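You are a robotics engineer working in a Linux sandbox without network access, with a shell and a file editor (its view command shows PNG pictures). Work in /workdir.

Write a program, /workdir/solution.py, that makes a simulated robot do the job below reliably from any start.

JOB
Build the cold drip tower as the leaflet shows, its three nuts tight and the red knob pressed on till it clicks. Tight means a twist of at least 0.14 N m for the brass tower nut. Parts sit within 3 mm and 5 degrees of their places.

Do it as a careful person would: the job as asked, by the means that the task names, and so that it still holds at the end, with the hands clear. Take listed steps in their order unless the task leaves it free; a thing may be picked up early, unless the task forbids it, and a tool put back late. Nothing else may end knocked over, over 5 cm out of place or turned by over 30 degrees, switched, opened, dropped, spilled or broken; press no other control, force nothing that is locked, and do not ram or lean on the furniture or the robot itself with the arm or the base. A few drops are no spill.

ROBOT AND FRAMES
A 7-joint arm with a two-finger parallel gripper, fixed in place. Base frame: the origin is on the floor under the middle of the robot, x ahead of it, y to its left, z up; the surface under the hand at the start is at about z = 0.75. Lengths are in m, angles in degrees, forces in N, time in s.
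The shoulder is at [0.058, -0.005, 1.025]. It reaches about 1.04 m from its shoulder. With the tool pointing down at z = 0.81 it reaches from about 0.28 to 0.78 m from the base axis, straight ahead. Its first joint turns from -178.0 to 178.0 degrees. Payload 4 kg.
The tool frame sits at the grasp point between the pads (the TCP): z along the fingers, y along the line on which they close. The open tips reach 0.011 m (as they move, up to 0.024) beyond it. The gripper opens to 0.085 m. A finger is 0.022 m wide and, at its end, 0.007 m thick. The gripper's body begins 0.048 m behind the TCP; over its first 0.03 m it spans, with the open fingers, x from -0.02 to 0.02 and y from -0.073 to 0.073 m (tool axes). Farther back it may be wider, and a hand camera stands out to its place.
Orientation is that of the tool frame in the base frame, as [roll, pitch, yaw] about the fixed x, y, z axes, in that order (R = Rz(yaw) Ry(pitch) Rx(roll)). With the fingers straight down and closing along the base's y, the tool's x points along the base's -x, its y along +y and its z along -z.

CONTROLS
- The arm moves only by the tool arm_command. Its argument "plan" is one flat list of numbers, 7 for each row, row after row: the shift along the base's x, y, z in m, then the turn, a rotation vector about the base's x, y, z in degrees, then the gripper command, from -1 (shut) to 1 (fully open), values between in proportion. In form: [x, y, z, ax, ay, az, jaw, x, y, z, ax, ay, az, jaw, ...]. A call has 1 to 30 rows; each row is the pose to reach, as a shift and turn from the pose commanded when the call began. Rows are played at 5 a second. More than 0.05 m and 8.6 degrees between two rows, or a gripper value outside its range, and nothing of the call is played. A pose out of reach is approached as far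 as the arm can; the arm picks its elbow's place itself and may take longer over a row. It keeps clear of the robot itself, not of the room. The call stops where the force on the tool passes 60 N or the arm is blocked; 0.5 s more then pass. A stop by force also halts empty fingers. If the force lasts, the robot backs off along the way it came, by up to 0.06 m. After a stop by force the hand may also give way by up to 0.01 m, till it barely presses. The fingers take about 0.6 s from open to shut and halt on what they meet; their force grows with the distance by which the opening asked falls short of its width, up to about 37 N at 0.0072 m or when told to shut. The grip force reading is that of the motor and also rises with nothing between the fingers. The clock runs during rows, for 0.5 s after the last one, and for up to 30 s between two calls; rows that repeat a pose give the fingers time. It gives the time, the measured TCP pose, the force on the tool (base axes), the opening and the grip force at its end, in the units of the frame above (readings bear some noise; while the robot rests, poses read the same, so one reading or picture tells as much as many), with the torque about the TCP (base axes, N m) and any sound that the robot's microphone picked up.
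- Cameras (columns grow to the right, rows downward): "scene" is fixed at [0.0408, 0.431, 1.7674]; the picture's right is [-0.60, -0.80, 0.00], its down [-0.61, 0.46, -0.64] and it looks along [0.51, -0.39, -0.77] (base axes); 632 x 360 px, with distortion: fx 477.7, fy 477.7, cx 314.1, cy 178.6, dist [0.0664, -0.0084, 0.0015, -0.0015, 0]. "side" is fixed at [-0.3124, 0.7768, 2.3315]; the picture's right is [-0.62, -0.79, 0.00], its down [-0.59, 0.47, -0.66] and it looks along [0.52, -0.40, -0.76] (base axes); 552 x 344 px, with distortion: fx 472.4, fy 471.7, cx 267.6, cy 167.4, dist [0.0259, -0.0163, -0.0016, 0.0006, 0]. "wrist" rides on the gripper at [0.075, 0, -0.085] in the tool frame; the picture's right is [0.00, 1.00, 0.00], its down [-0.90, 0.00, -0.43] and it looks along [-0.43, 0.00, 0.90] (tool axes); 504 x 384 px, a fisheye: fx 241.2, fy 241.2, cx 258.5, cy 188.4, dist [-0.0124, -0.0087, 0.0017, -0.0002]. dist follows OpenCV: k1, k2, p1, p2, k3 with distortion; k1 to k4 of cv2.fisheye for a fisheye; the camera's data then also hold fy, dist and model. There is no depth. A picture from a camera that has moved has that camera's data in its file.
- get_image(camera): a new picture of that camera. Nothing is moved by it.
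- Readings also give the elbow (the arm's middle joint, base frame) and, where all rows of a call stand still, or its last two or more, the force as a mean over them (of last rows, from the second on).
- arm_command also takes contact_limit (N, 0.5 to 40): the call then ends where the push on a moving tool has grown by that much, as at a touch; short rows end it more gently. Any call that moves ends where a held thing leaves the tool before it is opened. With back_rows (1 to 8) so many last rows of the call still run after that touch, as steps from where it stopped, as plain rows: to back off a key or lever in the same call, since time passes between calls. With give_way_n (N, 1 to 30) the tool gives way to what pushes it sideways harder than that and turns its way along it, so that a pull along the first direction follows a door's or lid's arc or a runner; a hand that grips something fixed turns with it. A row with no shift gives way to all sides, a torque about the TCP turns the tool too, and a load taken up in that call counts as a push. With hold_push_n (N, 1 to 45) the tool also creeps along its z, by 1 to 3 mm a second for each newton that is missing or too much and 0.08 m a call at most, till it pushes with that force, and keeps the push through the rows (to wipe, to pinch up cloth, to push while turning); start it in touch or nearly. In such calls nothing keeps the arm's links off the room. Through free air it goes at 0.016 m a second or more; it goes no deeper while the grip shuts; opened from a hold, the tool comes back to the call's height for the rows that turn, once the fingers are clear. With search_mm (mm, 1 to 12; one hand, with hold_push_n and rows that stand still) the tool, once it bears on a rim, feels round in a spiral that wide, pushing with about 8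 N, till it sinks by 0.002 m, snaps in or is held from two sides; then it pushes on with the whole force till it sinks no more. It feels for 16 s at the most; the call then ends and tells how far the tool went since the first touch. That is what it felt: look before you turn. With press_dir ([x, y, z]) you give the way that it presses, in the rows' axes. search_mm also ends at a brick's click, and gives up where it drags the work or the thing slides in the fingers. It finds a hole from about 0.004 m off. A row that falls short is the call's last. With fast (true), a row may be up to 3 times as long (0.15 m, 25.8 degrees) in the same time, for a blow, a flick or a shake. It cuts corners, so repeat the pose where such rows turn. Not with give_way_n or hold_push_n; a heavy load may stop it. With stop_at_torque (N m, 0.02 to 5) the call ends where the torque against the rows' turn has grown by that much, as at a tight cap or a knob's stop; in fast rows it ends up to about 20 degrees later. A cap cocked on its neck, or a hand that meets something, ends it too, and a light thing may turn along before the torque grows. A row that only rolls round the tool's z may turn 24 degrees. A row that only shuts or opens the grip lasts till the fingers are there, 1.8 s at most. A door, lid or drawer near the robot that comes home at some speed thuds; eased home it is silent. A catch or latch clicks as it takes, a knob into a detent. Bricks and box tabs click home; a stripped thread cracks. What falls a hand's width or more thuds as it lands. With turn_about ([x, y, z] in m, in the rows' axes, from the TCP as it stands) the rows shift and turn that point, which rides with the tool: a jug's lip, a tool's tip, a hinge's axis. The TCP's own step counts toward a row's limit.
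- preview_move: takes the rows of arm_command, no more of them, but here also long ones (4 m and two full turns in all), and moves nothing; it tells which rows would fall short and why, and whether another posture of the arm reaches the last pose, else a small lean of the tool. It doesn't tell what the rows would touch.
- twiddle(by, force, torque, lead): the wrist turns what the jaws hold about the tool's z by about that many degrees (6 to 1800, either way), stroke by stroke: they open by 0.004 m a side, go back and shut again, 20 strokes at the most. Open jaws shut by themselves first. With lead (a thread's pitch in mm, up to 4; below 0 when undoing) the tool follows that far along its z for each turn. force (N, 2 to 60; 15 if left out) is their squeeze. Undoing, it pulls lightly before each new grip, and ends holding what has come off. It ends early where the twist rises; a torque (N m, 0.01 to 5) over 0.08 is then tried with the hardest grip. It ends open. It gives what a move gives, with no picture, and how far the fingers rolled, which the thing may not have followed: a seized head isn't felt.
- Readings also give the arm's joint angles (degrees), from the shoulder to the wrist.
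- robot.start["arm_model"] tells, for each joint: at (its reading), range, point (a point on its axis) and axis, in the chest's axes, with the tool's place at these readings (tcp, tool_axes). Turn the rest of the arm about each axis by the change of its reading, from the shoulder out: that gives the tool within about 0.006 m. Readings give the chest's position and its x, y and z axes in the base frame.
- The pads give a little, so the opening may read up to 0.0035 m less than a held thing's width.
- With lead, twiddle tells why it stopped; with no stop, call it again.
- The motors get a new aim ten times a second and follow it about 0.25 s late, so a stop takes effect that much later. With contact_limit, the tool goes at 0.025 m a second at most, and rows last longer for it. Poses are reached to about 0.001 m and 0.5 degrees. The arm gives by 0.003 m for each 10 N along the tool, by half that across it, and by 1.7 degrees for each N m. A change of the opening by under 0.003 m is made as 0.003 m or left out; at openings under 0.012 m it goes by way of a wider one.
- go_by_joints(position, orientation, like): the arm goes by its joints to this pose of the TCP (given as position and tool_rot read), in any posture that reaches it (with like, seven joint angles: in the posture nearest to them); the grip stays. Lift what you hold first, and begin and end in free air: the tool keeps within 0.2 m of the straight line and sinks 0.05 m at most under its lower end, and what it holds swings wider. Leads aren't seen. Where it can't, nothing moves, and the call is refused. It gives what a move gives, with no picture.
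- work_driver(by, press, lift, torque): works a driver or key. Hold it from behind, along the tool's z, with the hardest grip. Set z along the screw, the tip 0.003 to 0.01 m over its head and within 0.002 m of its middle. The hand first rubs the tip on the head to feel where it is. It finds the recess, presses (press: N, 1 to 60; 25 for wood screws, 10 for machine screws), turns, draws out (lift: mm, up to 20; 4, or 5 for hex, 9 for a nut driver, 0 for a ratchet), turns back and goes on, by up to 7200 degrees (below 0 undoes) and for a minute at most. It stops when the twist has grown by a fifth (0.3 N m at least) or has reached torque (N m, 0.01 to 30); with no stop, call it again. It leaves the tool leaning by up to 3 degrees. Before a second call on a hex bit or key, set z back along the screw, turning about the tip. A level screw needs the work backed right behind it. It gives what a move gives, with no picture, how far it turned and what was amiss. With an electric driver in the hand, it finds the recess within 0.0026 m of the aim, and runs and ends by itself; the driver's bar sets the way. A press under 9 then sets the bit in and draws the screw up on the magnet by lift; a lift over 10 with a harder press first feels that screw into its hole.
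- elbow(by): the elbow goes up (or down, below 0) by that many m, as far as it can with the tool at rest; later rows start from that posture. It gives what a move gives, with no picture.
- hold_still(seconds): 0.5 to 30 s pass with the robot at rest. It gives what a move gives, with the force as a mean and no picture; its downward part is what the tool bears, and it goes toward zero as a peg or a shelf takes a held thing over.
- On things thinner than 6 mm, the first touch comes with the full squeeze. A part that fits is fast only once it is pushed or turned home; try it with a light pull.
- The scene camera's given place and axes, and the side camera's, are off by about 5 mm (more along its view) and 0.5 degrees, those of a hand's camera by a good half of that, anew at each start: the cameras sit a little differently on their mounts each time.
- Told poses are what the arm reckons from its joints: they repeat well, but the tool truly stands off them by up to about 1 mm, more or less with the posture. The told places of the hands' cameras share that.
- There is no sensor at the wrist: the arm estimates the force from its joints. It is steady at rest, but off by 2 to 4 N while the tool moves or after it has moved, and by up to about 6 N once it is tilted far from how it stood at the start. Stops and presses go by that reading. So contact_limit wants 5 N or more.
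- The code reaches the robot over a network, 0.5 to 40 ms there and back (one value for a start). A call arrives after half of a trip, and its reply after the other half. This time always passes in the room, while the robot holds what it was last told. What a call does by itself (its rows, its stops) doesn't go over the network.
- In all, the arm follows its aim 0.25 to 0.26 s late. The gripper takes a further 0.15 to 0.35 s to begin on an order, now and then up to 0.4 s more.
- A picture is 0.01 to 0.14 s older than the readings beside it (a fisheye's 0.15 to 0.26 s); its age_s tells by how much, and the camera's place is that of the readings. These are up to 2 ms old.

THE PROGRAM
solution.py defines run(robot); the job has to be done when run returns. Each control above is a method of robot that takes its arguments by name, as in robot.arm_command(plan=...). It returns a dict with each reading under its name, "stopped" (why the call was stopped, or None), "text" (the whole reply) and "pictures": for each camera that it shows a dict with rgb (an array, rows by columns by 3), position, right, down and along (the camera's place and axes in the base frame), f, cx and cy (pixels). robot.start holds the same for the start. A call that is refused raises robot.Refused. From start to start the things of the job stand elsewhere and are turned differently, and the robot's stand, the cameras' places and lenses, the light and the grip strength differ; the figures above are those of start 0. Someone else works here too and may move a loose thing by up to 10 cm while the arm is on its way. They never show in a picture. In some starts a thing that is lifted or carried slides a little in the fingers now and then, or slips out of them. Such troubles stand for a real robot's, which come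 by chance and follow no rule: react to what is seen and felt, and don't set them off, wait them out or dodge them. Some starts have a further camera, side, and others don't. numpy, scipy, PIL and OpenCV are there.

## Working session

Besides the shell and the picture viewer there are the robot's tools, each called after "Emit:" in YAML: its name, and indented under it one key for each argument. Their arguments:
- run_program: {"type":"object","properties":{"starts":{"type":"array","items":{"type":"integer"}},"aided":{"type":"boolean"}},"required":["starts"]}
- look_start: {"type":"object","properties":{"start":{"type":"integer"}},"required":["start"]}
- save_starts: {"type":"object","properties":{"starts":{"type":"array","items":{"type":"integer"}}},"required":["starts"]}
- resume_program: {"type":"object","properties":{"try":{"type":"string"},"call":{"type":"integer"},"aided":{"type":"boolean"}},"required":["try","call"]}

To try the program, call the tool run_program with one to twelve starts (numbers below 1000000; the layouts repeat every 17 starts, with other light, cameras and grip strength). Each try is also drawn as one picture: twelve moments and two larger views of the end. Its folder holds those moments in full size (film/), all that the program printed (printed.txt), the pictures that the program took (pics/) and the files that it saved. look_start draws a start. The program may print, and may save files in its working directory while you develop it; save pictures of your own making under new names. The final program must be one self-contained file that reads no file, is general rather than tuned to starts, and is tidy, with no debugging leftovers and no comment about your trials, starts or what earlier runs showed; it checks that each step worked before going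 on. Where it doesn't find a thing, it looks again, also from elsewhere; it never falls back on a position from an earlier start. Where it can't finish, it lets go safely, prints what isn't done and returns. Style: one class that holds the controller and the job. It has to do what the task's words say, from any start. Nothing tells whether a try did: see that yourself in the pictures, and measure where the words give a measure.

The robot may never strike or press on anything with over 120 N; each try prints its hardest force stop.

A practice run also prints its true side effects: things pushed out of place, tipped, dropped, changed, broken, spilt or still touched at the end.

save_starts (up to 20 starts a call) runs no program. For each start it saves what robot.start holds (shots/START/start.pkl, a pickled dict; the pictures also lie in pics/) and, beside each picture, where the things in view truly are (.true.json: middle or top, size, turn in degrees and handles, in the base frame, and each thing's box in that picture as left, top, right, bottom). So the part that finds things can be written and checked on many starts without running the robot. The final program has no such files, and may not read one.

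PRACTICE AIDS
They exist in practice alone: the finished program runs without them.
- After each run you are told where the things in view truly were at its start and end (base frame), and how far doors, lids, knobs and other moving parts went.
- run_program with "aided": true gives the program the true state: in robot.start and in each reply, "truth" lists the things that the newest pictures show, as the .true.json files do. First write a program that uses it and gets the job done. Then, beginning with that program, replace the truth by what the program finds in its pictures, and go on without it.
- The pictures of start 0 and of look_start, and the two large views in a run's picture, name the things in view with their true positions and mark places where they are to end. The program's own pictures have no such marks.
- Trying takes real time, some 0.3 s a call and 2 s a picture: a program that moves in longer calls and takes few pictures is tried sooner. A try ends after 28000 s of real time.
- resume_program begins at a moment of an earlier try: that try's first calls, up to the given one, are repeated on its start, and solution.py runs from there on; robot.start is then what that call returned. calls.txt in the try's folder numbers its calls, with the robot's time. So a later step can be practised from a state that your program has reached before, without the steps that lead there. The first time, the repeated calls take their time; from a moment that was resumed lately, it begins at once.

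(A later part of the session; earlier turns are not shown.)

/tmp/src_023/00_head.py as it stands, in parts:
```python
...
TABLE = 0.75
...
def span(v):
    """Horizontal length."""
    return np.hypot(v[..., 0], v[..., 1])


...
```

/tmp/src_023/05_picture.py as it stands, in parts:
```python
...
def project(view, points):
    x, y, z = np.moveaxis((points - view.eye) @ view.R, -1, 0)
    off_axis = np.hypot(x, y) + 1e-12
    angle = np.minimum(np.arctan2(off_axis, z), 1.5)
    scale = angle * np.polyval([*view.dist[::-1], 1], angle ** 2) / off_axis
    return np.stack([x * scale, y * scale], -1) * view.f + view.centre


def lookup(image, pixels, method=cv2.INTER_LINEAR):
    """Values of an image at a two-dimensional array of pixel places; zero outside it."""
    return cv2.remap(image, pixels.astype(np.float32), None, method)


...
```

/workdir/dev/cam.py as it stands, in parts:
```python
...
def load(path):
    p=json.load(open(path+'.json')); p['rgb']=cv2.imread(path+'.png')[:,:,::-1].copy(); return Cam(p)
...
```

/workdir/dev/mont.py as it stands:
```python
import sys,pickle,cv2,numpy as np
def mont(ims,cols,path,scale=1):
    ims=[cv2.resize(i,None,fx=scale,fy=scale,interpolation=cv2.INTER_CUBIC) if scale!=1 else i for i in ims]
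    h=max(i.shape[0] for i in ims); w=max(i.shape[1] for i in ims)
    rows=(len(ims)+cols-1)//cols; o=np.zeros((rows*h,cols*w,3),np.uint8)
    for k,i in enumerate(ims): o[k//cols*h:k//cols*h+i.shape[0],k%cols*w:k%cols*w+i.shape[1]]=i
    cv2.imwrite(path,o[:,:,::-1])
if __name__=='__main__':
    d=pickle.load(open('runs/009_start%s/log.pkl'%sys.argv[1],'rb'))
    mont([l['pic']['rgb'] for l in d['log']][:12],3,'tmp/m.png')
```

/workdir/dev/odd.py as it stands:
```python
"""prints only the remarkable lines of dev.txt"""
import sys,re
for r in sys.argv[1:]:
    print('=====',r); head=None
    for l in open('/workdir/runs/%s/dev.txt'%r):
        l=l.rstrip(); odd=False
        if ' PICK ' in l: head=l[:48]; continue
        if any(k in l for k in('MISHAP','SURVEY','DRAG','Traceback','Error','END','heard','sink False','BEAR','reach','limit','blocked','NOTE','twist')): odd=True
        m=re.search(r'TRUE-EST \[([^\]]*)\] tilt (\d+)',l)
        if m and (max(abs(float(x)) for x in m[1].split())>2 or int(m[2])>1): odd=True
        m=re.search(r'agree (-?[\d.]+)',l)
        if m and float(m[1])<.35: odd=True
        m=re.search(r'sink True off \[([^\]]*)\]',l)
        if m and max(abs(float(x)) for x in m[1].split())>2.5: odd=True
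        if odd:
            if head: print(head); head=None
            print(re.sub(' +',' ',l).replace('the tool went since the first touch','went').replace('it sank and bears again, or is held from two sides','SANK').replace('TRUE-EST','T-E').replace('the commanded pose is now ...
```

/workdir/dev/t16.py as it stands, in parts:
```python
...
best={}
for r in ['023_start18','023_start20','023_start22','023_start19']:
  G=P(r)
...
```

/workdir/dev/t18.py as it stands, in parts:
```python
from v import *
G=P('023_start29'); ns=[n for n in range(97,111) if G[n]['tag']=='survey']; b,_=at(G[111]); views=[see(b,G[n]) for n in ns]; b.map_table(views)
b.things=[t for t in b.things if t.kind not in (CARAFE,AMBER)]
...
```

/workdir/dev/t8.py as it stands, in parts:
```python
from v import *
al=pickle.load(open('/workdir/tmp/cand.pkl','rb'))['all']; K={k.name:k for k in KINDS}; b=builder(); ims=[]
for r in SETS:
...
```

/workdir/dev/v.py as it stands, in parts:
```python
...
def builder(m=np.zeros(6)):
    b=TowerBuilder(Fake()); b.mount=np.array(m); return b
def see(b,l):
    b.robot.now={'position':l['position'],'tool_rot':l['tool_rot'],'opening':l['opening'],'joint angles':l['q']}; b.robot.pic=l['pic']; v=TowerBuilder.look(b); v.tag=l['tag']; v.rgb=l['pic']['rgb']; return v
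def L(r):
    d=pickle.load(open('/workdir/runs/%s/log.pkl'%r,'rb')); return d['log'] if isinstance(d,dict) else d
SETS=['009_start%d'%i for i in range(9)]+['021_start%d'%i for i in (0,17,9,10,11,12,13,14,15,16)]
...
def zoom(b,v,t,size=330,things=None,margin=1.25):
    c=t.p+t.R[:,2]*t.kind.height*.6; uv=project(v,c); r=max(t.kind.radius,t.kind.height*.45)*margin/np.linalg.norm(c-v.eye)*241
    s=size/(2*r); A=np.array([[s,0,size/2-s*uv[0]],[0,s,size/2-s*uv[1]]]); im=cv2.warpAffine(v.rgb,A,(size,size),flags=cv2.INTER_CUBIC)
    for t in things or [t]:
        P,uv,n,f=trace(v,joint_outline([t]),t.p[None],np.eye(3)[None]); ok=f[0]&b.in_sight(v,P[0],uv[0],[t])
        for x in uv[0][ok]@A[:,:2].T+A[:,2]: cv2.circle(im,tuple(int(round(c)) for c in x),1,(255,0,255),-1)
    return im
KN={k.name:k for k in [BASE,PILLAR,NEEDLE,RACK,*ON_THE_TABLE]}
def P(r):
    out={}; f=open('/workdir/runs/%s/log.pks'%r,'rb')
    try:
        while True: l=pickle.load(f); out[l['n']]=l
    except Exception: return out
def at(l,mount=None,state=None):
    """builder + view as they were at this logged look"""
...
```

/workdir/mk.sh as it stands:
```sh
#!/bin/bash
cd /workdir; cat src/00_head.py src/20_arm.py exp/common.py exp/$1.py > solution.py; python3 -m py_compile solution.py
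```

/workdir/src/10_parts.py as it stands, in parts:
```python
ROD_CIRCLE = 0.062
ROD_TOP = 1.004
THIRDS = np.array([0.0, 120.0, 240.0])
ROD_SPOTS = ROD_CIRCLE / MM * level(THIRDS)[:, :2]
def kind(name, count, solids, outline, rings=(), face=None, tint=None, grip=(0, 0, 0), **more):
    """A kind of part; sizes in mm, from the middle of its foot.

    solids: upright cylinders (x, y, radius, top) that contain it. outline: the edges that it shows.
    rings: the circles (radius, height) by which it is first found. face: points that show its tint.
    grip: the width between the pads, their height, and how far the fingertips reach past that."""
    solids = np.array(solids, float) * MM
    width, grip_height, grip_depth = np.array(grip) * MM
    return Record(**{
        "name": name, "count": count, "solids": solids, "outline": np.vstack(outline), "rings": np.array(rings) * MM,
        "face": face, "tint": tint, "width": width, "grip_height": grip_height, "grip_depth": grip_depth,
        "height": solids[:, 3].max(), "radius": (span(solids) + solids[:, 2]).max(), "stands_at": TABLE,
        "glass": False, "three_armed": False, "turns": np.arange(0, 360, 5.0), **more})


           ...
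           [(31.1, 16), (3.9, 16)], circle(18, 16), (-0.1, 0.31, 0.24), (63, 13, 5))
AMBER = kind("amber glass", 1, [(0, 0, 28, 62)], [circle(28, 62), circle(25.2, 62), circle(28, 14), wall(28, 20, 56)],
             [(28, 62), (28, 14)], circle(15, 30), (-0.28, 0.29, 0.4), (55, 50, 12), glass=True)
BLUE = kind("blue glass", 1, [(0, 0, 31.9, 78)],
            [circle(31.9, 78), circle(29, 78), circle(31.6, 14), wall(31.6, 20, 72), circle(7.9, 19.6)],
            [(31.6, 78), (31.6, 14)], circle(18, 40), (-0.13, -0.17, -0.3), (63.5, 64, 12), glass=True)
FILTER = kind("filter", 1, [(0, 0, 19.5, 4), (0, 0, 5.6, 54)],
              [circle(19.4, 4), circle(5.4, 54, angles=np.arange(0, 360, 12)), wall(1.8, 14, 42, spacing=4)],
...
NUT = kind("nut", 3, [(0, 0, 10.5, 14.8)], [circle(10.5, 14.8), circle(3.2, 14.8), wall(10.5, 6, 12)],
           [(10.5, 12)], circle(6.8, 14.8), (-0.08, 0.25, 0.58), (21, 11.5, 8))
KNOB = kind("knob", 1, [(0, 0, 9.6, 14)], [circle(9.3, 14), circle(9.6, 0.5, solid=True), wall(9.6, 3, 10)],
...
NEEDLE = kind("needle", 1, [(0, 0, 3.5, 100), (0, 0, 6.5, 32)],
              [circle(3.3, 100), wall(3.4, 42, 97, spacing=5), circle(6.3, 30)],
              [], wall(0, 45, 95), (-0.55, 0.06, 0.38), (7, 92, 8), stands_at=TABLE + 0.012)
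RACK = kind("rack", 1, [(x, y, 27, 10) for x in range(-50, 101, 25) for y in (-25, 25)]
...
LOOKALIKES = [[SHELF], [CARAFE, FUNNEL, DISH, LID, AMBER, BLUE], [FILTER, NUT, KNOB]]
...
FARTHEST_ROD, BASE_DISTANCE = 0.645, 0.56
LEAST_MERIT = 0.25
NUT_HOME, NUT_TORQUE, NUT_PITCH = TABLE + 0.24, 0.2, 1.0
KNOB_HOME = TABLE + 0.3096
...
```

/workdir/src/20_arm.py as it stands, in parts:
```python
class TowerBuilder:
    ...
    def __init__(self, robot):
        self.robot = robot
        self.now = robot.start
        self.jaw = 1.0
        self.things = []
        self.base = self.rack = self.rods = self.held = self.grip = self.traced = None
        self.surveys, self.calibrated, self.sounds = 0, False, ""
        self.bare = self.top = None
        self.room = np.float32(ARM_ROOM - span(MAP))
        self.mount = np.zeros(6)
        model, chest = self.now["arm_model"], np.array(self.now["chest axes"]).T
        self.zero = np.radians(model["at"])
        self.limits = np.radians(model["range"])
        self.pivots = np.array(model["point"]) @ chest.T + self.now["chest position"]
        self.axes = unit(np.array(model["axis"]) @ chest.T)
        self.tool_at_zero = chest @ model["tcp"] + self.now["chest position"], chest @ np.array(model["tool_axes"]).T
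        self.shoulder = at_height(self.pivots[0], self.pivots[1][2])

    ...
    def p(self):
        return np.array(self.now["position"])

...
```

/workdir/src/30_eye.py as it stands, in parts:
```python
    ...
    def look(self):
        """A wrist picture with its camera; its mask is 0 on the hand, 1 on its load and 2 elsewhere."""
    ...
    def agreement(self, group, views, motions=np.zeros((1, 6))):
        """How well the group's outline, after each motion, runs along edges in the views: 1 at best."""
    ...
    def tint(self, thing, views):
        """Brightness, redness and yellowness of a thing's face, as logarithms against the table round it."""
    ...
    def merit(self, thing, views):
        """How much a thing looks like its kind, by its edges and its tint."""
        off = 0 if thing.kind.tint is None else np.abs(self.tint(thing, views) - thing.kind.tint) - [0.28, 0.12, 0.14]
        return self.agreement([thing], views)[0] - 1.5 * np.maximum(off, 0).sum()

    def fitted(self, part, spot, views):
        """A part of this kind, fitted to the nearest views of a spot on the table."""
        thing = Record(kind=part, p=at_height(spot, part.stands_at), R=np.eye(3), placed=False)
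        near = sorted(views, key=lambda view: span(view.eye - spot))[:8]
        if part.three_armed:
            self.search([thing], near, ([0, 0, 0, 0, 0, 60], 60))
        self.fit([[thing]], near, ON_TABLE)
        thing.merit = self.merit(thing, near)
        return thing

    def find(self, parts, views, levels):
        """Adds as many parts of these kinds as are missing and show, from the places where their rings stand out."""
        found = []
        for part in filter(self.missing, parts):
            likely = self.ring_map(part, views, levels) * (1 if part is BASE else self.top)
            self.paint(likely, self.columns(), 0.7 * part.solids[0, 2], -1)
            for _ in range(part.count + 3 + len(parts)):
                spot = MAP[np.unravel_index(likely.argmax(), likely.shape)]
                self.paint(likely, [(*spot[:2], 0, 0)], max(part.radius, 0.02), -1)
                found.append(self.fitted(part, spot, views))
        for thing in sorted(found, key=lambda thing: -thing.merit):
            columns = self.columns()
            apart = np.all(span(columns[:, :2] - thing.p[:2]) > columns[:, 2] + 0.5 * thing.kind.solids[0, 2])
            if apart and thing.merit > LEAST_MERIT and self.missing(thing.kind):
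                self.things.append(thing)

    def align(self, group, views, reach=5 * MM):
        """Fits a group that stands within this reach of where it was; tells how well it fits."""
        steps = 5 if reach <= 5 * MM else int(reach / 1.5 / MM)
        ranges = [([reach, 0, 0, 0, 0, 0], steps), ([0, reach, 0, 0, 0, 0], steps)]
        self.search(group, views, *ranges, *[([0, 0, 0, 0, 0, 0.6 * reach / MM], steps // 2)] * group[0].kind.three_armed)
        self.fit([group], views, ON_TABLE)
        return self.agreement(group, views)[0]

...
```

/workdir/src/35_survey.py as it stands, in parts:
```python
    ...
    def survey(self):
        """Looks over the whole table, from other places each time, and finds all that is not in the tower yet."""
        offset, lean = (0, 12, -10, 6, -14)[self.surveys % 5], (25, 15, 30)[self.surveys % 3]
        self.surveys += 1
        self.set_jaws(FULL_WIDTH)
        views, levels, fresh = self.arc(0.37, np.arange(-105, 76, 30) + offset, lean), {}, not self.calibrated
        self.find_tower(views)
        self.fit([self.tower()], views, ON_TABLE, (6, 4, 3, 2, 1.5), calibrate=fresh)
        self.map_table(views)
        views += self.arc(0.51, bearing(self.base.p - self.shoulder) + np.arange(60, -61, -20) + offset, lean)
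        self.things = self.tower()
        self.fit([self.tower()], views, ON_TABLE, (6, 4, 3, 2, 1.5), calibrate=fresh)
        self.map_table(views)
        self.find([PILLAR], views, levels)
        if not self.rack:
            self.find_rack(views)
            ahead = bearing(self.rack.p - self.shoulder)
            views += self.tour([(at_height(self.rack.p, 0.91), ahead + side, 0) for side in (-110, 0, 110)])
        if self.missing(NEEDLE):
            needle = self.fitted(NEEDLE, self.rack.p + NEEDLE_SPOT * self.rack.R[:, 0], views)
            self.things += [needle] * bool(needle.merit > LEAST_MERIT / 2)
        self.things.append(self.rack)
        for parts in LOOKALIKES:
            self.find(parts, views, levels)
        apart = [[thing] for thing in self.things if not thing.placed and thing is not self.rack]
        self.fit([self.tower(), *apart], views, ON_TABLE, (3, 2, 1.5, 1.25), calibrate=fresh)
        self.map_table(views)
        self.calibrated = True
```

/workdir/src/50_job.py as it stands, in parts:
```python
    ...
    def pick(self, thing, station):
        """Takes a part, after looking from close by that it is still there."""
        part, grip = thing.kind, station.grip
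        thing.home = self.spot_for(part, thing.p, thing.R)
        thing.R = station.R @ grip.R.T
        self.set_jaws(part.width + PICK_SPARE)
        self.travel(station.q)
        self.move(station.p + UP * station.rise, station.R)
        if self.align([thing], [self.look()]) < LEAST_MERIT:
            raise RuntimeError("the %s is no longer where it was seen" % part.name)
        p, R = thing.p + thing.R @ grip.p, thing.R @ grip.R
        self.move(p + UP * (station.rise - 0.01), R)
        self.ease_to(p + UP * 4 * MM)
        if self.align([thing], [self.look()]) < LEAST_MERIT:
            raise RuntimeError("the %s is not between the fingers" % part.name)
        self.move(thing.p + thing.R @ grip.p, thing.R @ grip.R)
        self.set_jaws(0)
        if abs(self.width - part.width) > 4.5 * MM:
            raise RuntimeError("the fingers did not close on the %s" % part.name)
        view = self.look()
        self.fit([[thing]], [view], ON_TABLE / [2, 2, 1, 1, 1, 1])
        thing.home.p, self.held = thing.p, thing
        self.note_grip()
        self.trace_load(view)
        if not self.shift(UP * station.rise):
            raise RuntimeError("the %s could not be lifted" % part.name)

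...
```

View /tmp/a.png

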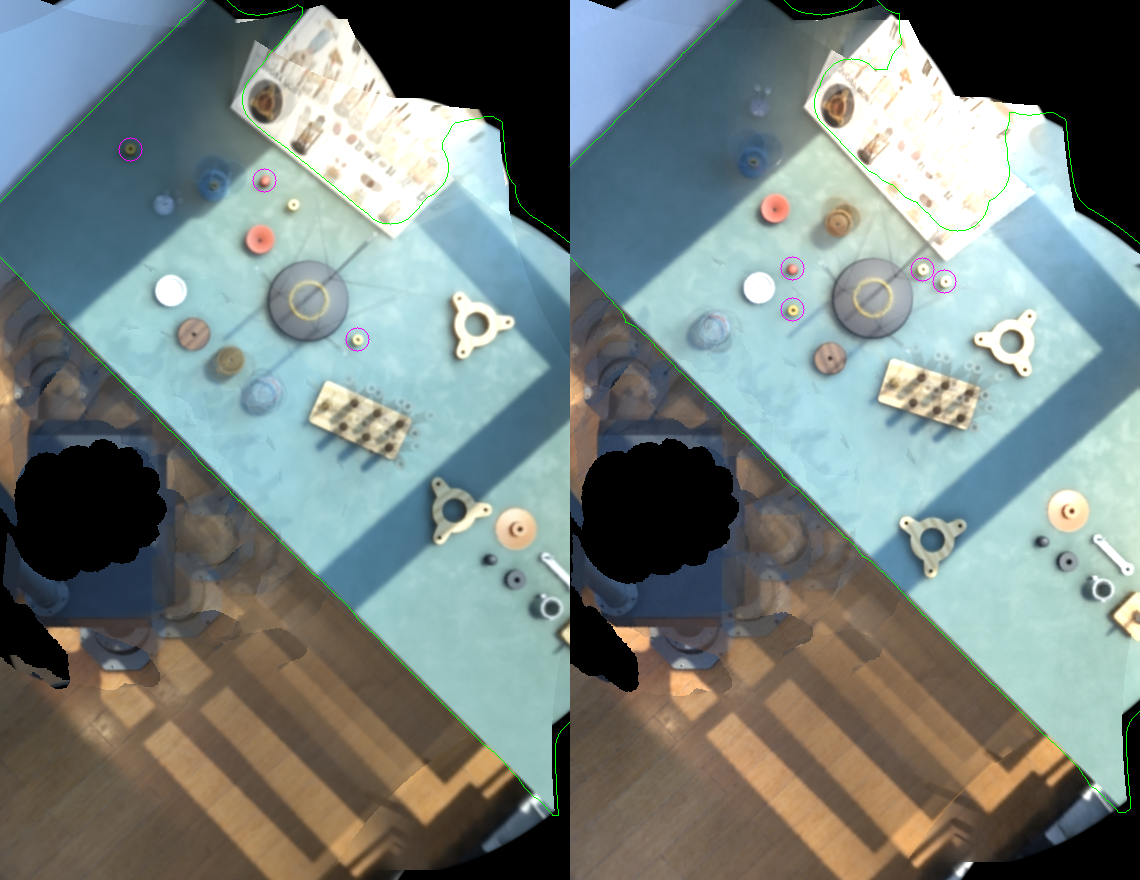

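```bash
cd /workdir/dev && cat > t21.py <<'E'
"""all candidates of small parts and lookalikes, with features"""
from v import *
out=[]
def sets():
    for r in SETS[9:]:
        log=L(r); yield r,[l for l in log if l['tag']=='inner'],[l for l in log if l['tag']=='outer']
    for r in glob.glob('/workdir/runs/02[23]_*'):
        G=P(r.split('/')[-1]); yield r.split('/')[-1],[G[n] for n in range(1,8)],[G[n] for n in range(8,15) if G[n]['tag']=='survey']
for r,A,B in sets():
    b=builder(); it=iter([A,B]); b.arc=lambda *a:[see(b,l) for l in next(it)]; b.tour=lambda *a:[]; b.set_jaws=lambda w:0
    C=[]; f=b.fitted
    def fitted(part,spot,views):
        t=f(part,spot,views)
        if part.tint is not None:
            near=sorted(views,key=lambda v:span(v.eye-spot))[:8]
            face=t.p+part.face[:,:3]; t.hi=np.array([np.median(lookup(v.image,project(v,face)[None])[0].max(1)) for v in near]); t.a=b.agreement([t],near)[0]; t.t=b.tint(t,near); C.append(t)
        return t
    b.fitted=fitted; b.survey()
    for t in C: out.append((r,t.kind.name,t.p.copy(),t.merit,t.a,t.t,t.hi,any(t is u for u in b.things),min([span(t.p-u.p) for u in b.things if u is not t and u.kind in LOOKALIKES[1]+LOOKALIKES[2]])<.015))
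pickle.dump(out,open('/workdir/tmp/cand.pkl','wb'))
for k in ('nut','knob','filter','blue glass','carafe','amber glass','funnel','dish','lid'):
    T=sorted([o for o in out if o[1]==k and o[7]],key=lambda o:o[3])[:4]; F=sorted([o for o in out if o[1]==k and not o[7] and not o[8]],key=lambda o:-o[3])[:4]
    for tag,S in (('T',T),('F',F)):
        for o in S[:4 if k in('nut','knob','filter') else 2]: print(k[:5],tag,o[0][4:],o[2][:2],'m%.2f a%.2f'%o[3:5],o[5],'hi %d'%np.median(o[6]))
E
time python3 t21.py
```

```text
nut T start16 [ 0.56 -0.47] m0.28 a0.69 [0.18 0.11 0.19] hi 243
nut T start1 [ 0.26 -0.66] m0.34 a0.60 [-0.01  0.14  0.27] hi 227
nut T start16 [ 0.61 -0.45] m0.35 a0.65 [0.18 0.13 0.24] hi 239
nut T start17 [ 0.69 -0.35] m0.48 a0.50 [-0.08  0.18  0.42] hi 96
nut F start14 [ 0.45 -0.6 ] m0.23 a0.69 [0.26 0.13 0.2 ] hi 221
nut F start1 [ 0.37 -0.58] m0.06 a0.57 [0.1  0.1  0.13] hi 241
nut F start12 [0.99 0.25] m-0.12 a0.35 [0.34 0.22 0.27] hi 224
nut F start11 [0.96 0.22] m-0.18 a0.32 [0.36 0.2  0.27] hi 221
knob T start1 [ 0.31 -0.57] m0.54 a0.56 [-0.08  0.49  0.31] hi 235
knob T start17 [0.55 0.02] m0.57 a0.57 [-0.23  0.59  0.38] hi 172
knob T start0 [0.55 0.02] m0.58 a0.58 [-0.19  0.64  0.41] hi 182
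knob T start14 [ 0.39 -0.65] m0.60 a0.60 [-0.02  0.5   0.29] hi 204
knob F start14 [ 0.45 -0.6 ] m0.06 a0.60 [0.15 0.14 0.25] hi 204
knob F start1 [ 0.37 -0.58] m-0.10 a0.47 [0.01 0.13 0.27] hi 226
knob F start29 [0.84 0.11] m-0.47 a0.54 [-0.24  0.1  -0.02] hi 139
knob F start10 [ 0.89 -0.02] m-0.60 a0.39 [-0.15  0.05  0.05] hi 189
filte T start19 [ 0.46 -0.38] m0.44 a0.44 [-0.04  0.08 -0.08] hi 162
filte T start18 [ 0.18 -0.81] m0.44 a0.44 [ 0.09  0.04 -0.09] hi 93
filte T start11 [ 0.2  -0.85] m0.45 a0.45 [ 0.19  0.08 -0.02] hi 95
filte T start9 [ 0.49 -0.45] m0.45 a0.45 [ 0.18  0.05 -0.05] hi 126
filte F start14 [0.9  0.15] m0.28 a0.28 [-0.18  0.11 -0.03] hi 108
filte F start10 [0.9  0.08] m0.24 a0.24 [-0.1   0.1  -0.02] hi 120
filte F start13 [0.53 0.64] m0.23 a0.24 [-0.21  0.09 -0.05] hi 150
filte F start14 [0.96 0.21] m0.23 a0.23 [-0.16  0.1   0.  ] hi 120
blue  T start17 [ 0.72 -0.48] m0.28 a0.28 [-0.13 -0.19 -0.3 ] hi 84
blue  T start18 [-0.05 -0.58] m0.33 a0.33 [-0.1  -0.15 -0.3 ] hi 92
blue  F start11 [ 0.22 -0.41] m-0.02 a0.18 [-0.21 -0.01 -0.07] hi 123
blue  F start20 [0.86 0.01] m-0.08 a0.12 [ 0.02 -0.05 -0.03] hi 191
caraf T start9 [ 0.8  -0.13] m0.52 a0.52 [-0.47  0.17  0.09] hi 119
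caraf T start20 [ 0.31 -0.25] m0.53 a0.53 [-0.3   0.16  0.01] hi 133
caraf F start17 [0.57 0.76] m0.27 a0.27 [-0.19  0.09  0.12] hi 126
caraf F start0 [0.57 0.76] m0.26 a0.26 [-0.18  0.11  0.16] hi 153
amber T start24 [ 0.03 -0.55] m0.54 a0.54 [-0.2   0.36  0.47] hi 61
amber T start10 [ 0.33 -0.71] m0.55 a0.55 [-0.5   0.26  0.36] hi 101
amber F start0 [0.63 0.55] m0.20 a0.20 [-0.01  0.36  0.49] hi 205
amber F start17 [0.63 0.55] m0.19 a0.19 [-0.05  0.37  0.49] hi 193
funne T start10 [ 0.17 -0.63] m0.70 a0.70 [-0.1   0.65  0.4 ] hi 77
funne T start9 [ 0.54 -0.56] m0.73 a0.73 [-0.08  0.71  0.44] hi 75
funne F start18 [ 0.8  -0.03] m0.19 a0.38 [-0.08  0.45  0.55] hi 173
funne F start16 [0.83 0.01] m0.17 a0.35 [-0.1   0.46  0.51] hi 212
dish T start16 [ 0.24 -0.44] m0.90 a0.90 [0.43 0.17 0.09] hi 249
dish T start0 [ 0.49 -0.17] m0.91 a0.91 [0.31 0.26 0.15] hi 226
dish F start15 [0.9  0.15] m0.20 a0.36 [0.21 0.21 0.28] hi 225
dish F start19 [0.53 0.76] m0.16 a0.30 [0.17 0.18 0.22] hi 198
lid T start18 [ 0.08 -0.71] m0.50 a0.50 [-0.11  0.36  0.28] hi 47
lid T start1 [ 0.08 -0.71] m0.51 a0.51 [-0.1   0.36  0.28] hi 70
lid F start24 [0.86 0.01] m0.43 a0.45 [-0.11  0.34  0.39] hi 192
lid F start29 [0.89 0.05] m0.43 a0.43 [-0.09  0.29  0.36] hi 206
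real	4m36.484s
user	4m51.085s
sys	0m2.775s
```

```bash
cd /workdir/dev && cat > t22.py <<'E'
from v import *
C=pickle.load(open('/workdir/tmp/cand.pkl','rb')); ims=[]
for r,k,tf in (('023_start24','lid',False),('023_start29','lid',False),('023_start18','lid',True),('023_start29','filter',False)):
    o=max([o for o in C if o[0]==r and o[1]==k and o[7]==tf and not o[8]],key=lambda o:o[3]); G=P(r); b,_=at(G[20]); b.held=None
    V=sorted([see(b,G[n]) for n in range(1,15)],key=lambda v:span(v.eye-o[2]))[:8]; t=Record(kind=KN[k],p=o[2],R=np.eye(3))
    print(r,k,o[2],np.round([b.agreement([t],[v])[0] for v in V],2),np.round([span(v.eye-o[2]) for v in V],2)); ims+=[zoom(b,v,t,250,margin=1.8) for v in V[:2]]
mont(ims,4,'/tmp/a.png')
for k in ('lid','filter','carafe','blue glass','amber glass'):
    print(k,' '.join('%.2f/%.2f'%(max([o[3] for o in C if o[0]==r and o[1]==k and o[7]]),max([o[3] for o in C if o[0]==r and o[1]==k and not o[7] and not o[8]])) for r in sorted({o[0] for o in C})))
E
python3 t22.py
```

```text
023_start24 lid [0.86 0.01 0.75] [0.35 0.41 0.42 0.43 0.49 0.48 0.44 0.33] [0.26 0.32 0.38 0.42 0.43 0.48 0.58 0.59]
023_start29 lid [0.89 0.05 0.75] [0.29 0.4  0.4  0.32 0.46 0.47 0.45 0.39] [0.3  0.35 0.4  0.45 0.47 0.51 0.6  0.64]
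023_start18 lid [ 0.08 -0.71  0.75] [0.51 0.45 0.55 0.43 0.51 0.4  0.35 0.35] [0.18 0.24 0.31 0.34 0.35 0.42 0.5  0.61]
023_start29 filter [0.9  0.15 0.75] [0.28 0.11 0.33 0.55 0.27 0.24 0.18 0.27] [0.31 0.37 0.42 0.45 0.52 0.57 0.59 0.7 ]
lid 0.80/0.37 0.79/0.38 0.80/0.39 0.81/0.42 0.79/0.37 0.83/0.37 0.79/0.30 0.78/0.37 0.78/0.37 0.78/0.35 0.51/0.36 0.77/0.32 0.50/0.37 0.81/0.38 0.78/0.33 0.74/0.38 0.80/0.43 0.82/0.43
filter 0.52/0.19 0.56/0.24 0.45/0.21 0.53/0.15 0.59/0.23 0.64/0.28 0.51/-0.03 0.54/0.16 0.49/0.04 0.45/-0.01 0.47/0.19 0.48/0.18 0.44/0.13 0.44/0.20 0.57/0.11 0.47/0.19 0.56/0.23 0.55/0.19
carafe 0.60/0.26 0.59/0.16 0.54/0.21 0.61/0.23 0.60/0.20 0.60/0.25 0.60/0.21 0.56/0.22 0.57/0.27 0.52/0.16 0.59/0.16 0.55/0.23 0.59/0.17 0.56/0.18 0.53/0.16 0.57/0.19 0.56/0.14 0.63/0.21
blue glass 0.38/-0.15 0.35/-0.09 0.45/-0.02 0.36/-0.15 0.46/-0.19 0.55/-0.10 0.56/-0.17 0.50/-0.15 0.28/-0.18 0.34/-0.17 0.35/-0.16 0.62/-0.23 0.33/-0.17 0.39/-0.18 0.37/-0.08 0.33/-0.18 0.36/-0.17 0.45/-0.13
amber glass 0.70/0.20 0.55/0.05 0.69/0.10 0.71/-0.03 0.72/0.17 0.72/0.10 0.72/0.09 0.69/0.10 0.67/0.19 0.68/0.15 0.65/0.15 0.72/0.12 0.60/0.06 0.66/0.11 0.69/0.09 0.69/0.15 0.54/0.09 0.67/-0.04
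```

View /tmp/a.png

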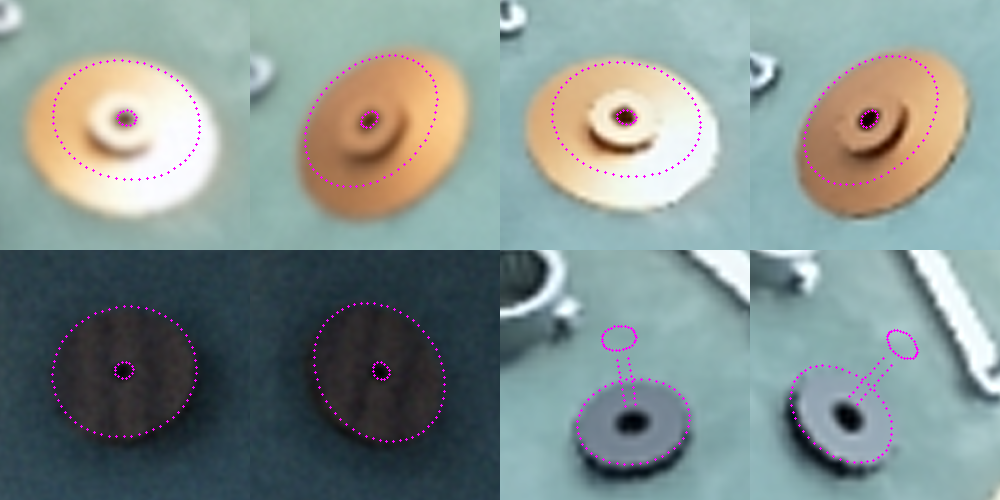

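```bash
cd /workdir && cat runs/023_*/dev.txt | grep -oP "confirm \D+1 agree [\d.]+" | awk '{k=$2; v=$NF; a[k]=a[k]" "v} END{for(k in a) print k,a[k]}' | python3 -c "
import sys
for l in sys.stdin: w=l.split(); v=sorted(map(float,w[1:])); print(w[0],len(v),v[:5] if w[0]!='nut' else v[10:16],v[len(v)//2])"
```

```text
funnel 18 [0.73, 0.76, 0.77, 0.8, 0.81] 0.83
dish 13 [0.05, 0.85, 0.85, 0.87, 0.88] 0.88
shelf 24 [0.86, 0.86, 0.87, 0.87, 0.88] 0.89
pillar 72 [0.64, 0.65, 0.65, 0.65, 0.66] 0.72
base 7 [0.6, 0.61, 0.75, 0.79, 0.81] 0.79
nut 68 [0.32, 0.34, 0.51, 0.52, 0.54, 0.58] 0.71
lid 8 [0.61, 0.66, 0.68, 0.72, 0.78] 0.78
needle 8 [0.54, 0.56, 0.59, 0.6, 0.6] 0.6
amber 12 [0.54, 0.62, 0.63, 0.64, 0.65] 0.7
knob 11 [0.7, 0.73, 0.76, 0.77, 0.79] 0.79
filter 20 [0.53, 0.57, 0.58, 0.58, 0.6] 0.69
blue 8 [0.45, 0.47, 0.61, 0.68, 0.68] 0.68
carafe 19 [0.28, 0.28, 0.45, 0.47, 0.48] 0.55
```

```bash
cd /workdir && cat > dev/ed.py <<'E'
def sub(f,a,b,n=1):
    s=open(f).read(); assert s.count(a)>=1,(f,a); open(f,'w').write(s.replace(a,b) if n==0 else s.replace(a,b,n))
def between(f,a,b,new):
    s=open(f).read(); i=s.index(a); j=s.index(b,i) if b else len(s); open(f,'w').write(s[:i]+new+s[j:])
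E
python3 - <<'E'
exec(open('dev/ed.py').read())
f='src/10_parts.py'
sub(f,'"turns": np.arange(0, 360, 5.0), **more})','"turns": np.arange(0, 360, 5.0),\n        "tint_spread": (0.28, 0.12, 0.14), "least_merit": LEAST_MERIT, **more})')
sub(f,'LEAST_MERIT = 0.25\n','')
sub(f,'ROD_TOP = 1.004\n','LEAST_MERIT, CLOSE_MERIT = 0.25, 0.35\n')
sub(f,'(-0.08, 0.25, 0.58), (21, 11.5, 8))','(0, 0.2, 0.42), (21, 11.5, 8), tint_spread=(0.28, 0.12, 0.3))')
sub(f,'(63.5, 64, 12), glass=True)','(63.5, 64, 12),\n            glass=True, least_merit=0.12)')
sub(f,'(7, 92, 8), stands_at=TABLE + 0.012)','(7, 92, 8), stands_at=TABLE + 0.012, least_merit=0.12)')
f='src/30_eye.py'
sub(f,'- [0.28, 0.12, 0.14]','- thing.kind.tint_spread')
sub(f,'''        thing.merit = self.merit(thing, near)
''','''        thing.merit = self.merit(thing, near) - 0.2 * sum(
            decoy.kind is part and span(decoy.p - thing.p) < 0.015 for decoy in self.decoys)
''')
sub(f,'thing.merit > LEAST_MERIT and','thing.merit > thing.kind.least_merit and')
sub('src/35_survey.py','needle.merit > LEAST_MERIT / 2','needle.merit > NEEDLE.least_merit')
sub('src/20_arm.py','self.things = []','self.things, self.decoys = [], []')
f='src/50_job.py'
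sub(f,'''        if self.align([thing], [self.look()]) < LEAST_MERIT:
            raise RuntimeError("the %s is no longer where it was seen" % part.name)''','''        if self.align([thing], [self.look()]) < CLOSE_MERIT:
            self.decoys.append(thing)
            raise RuntimeError("the %s is not where it was seen" % part.name)''')
E
./build.sh dev
```

```text
1409 /workdir/solution.py
```

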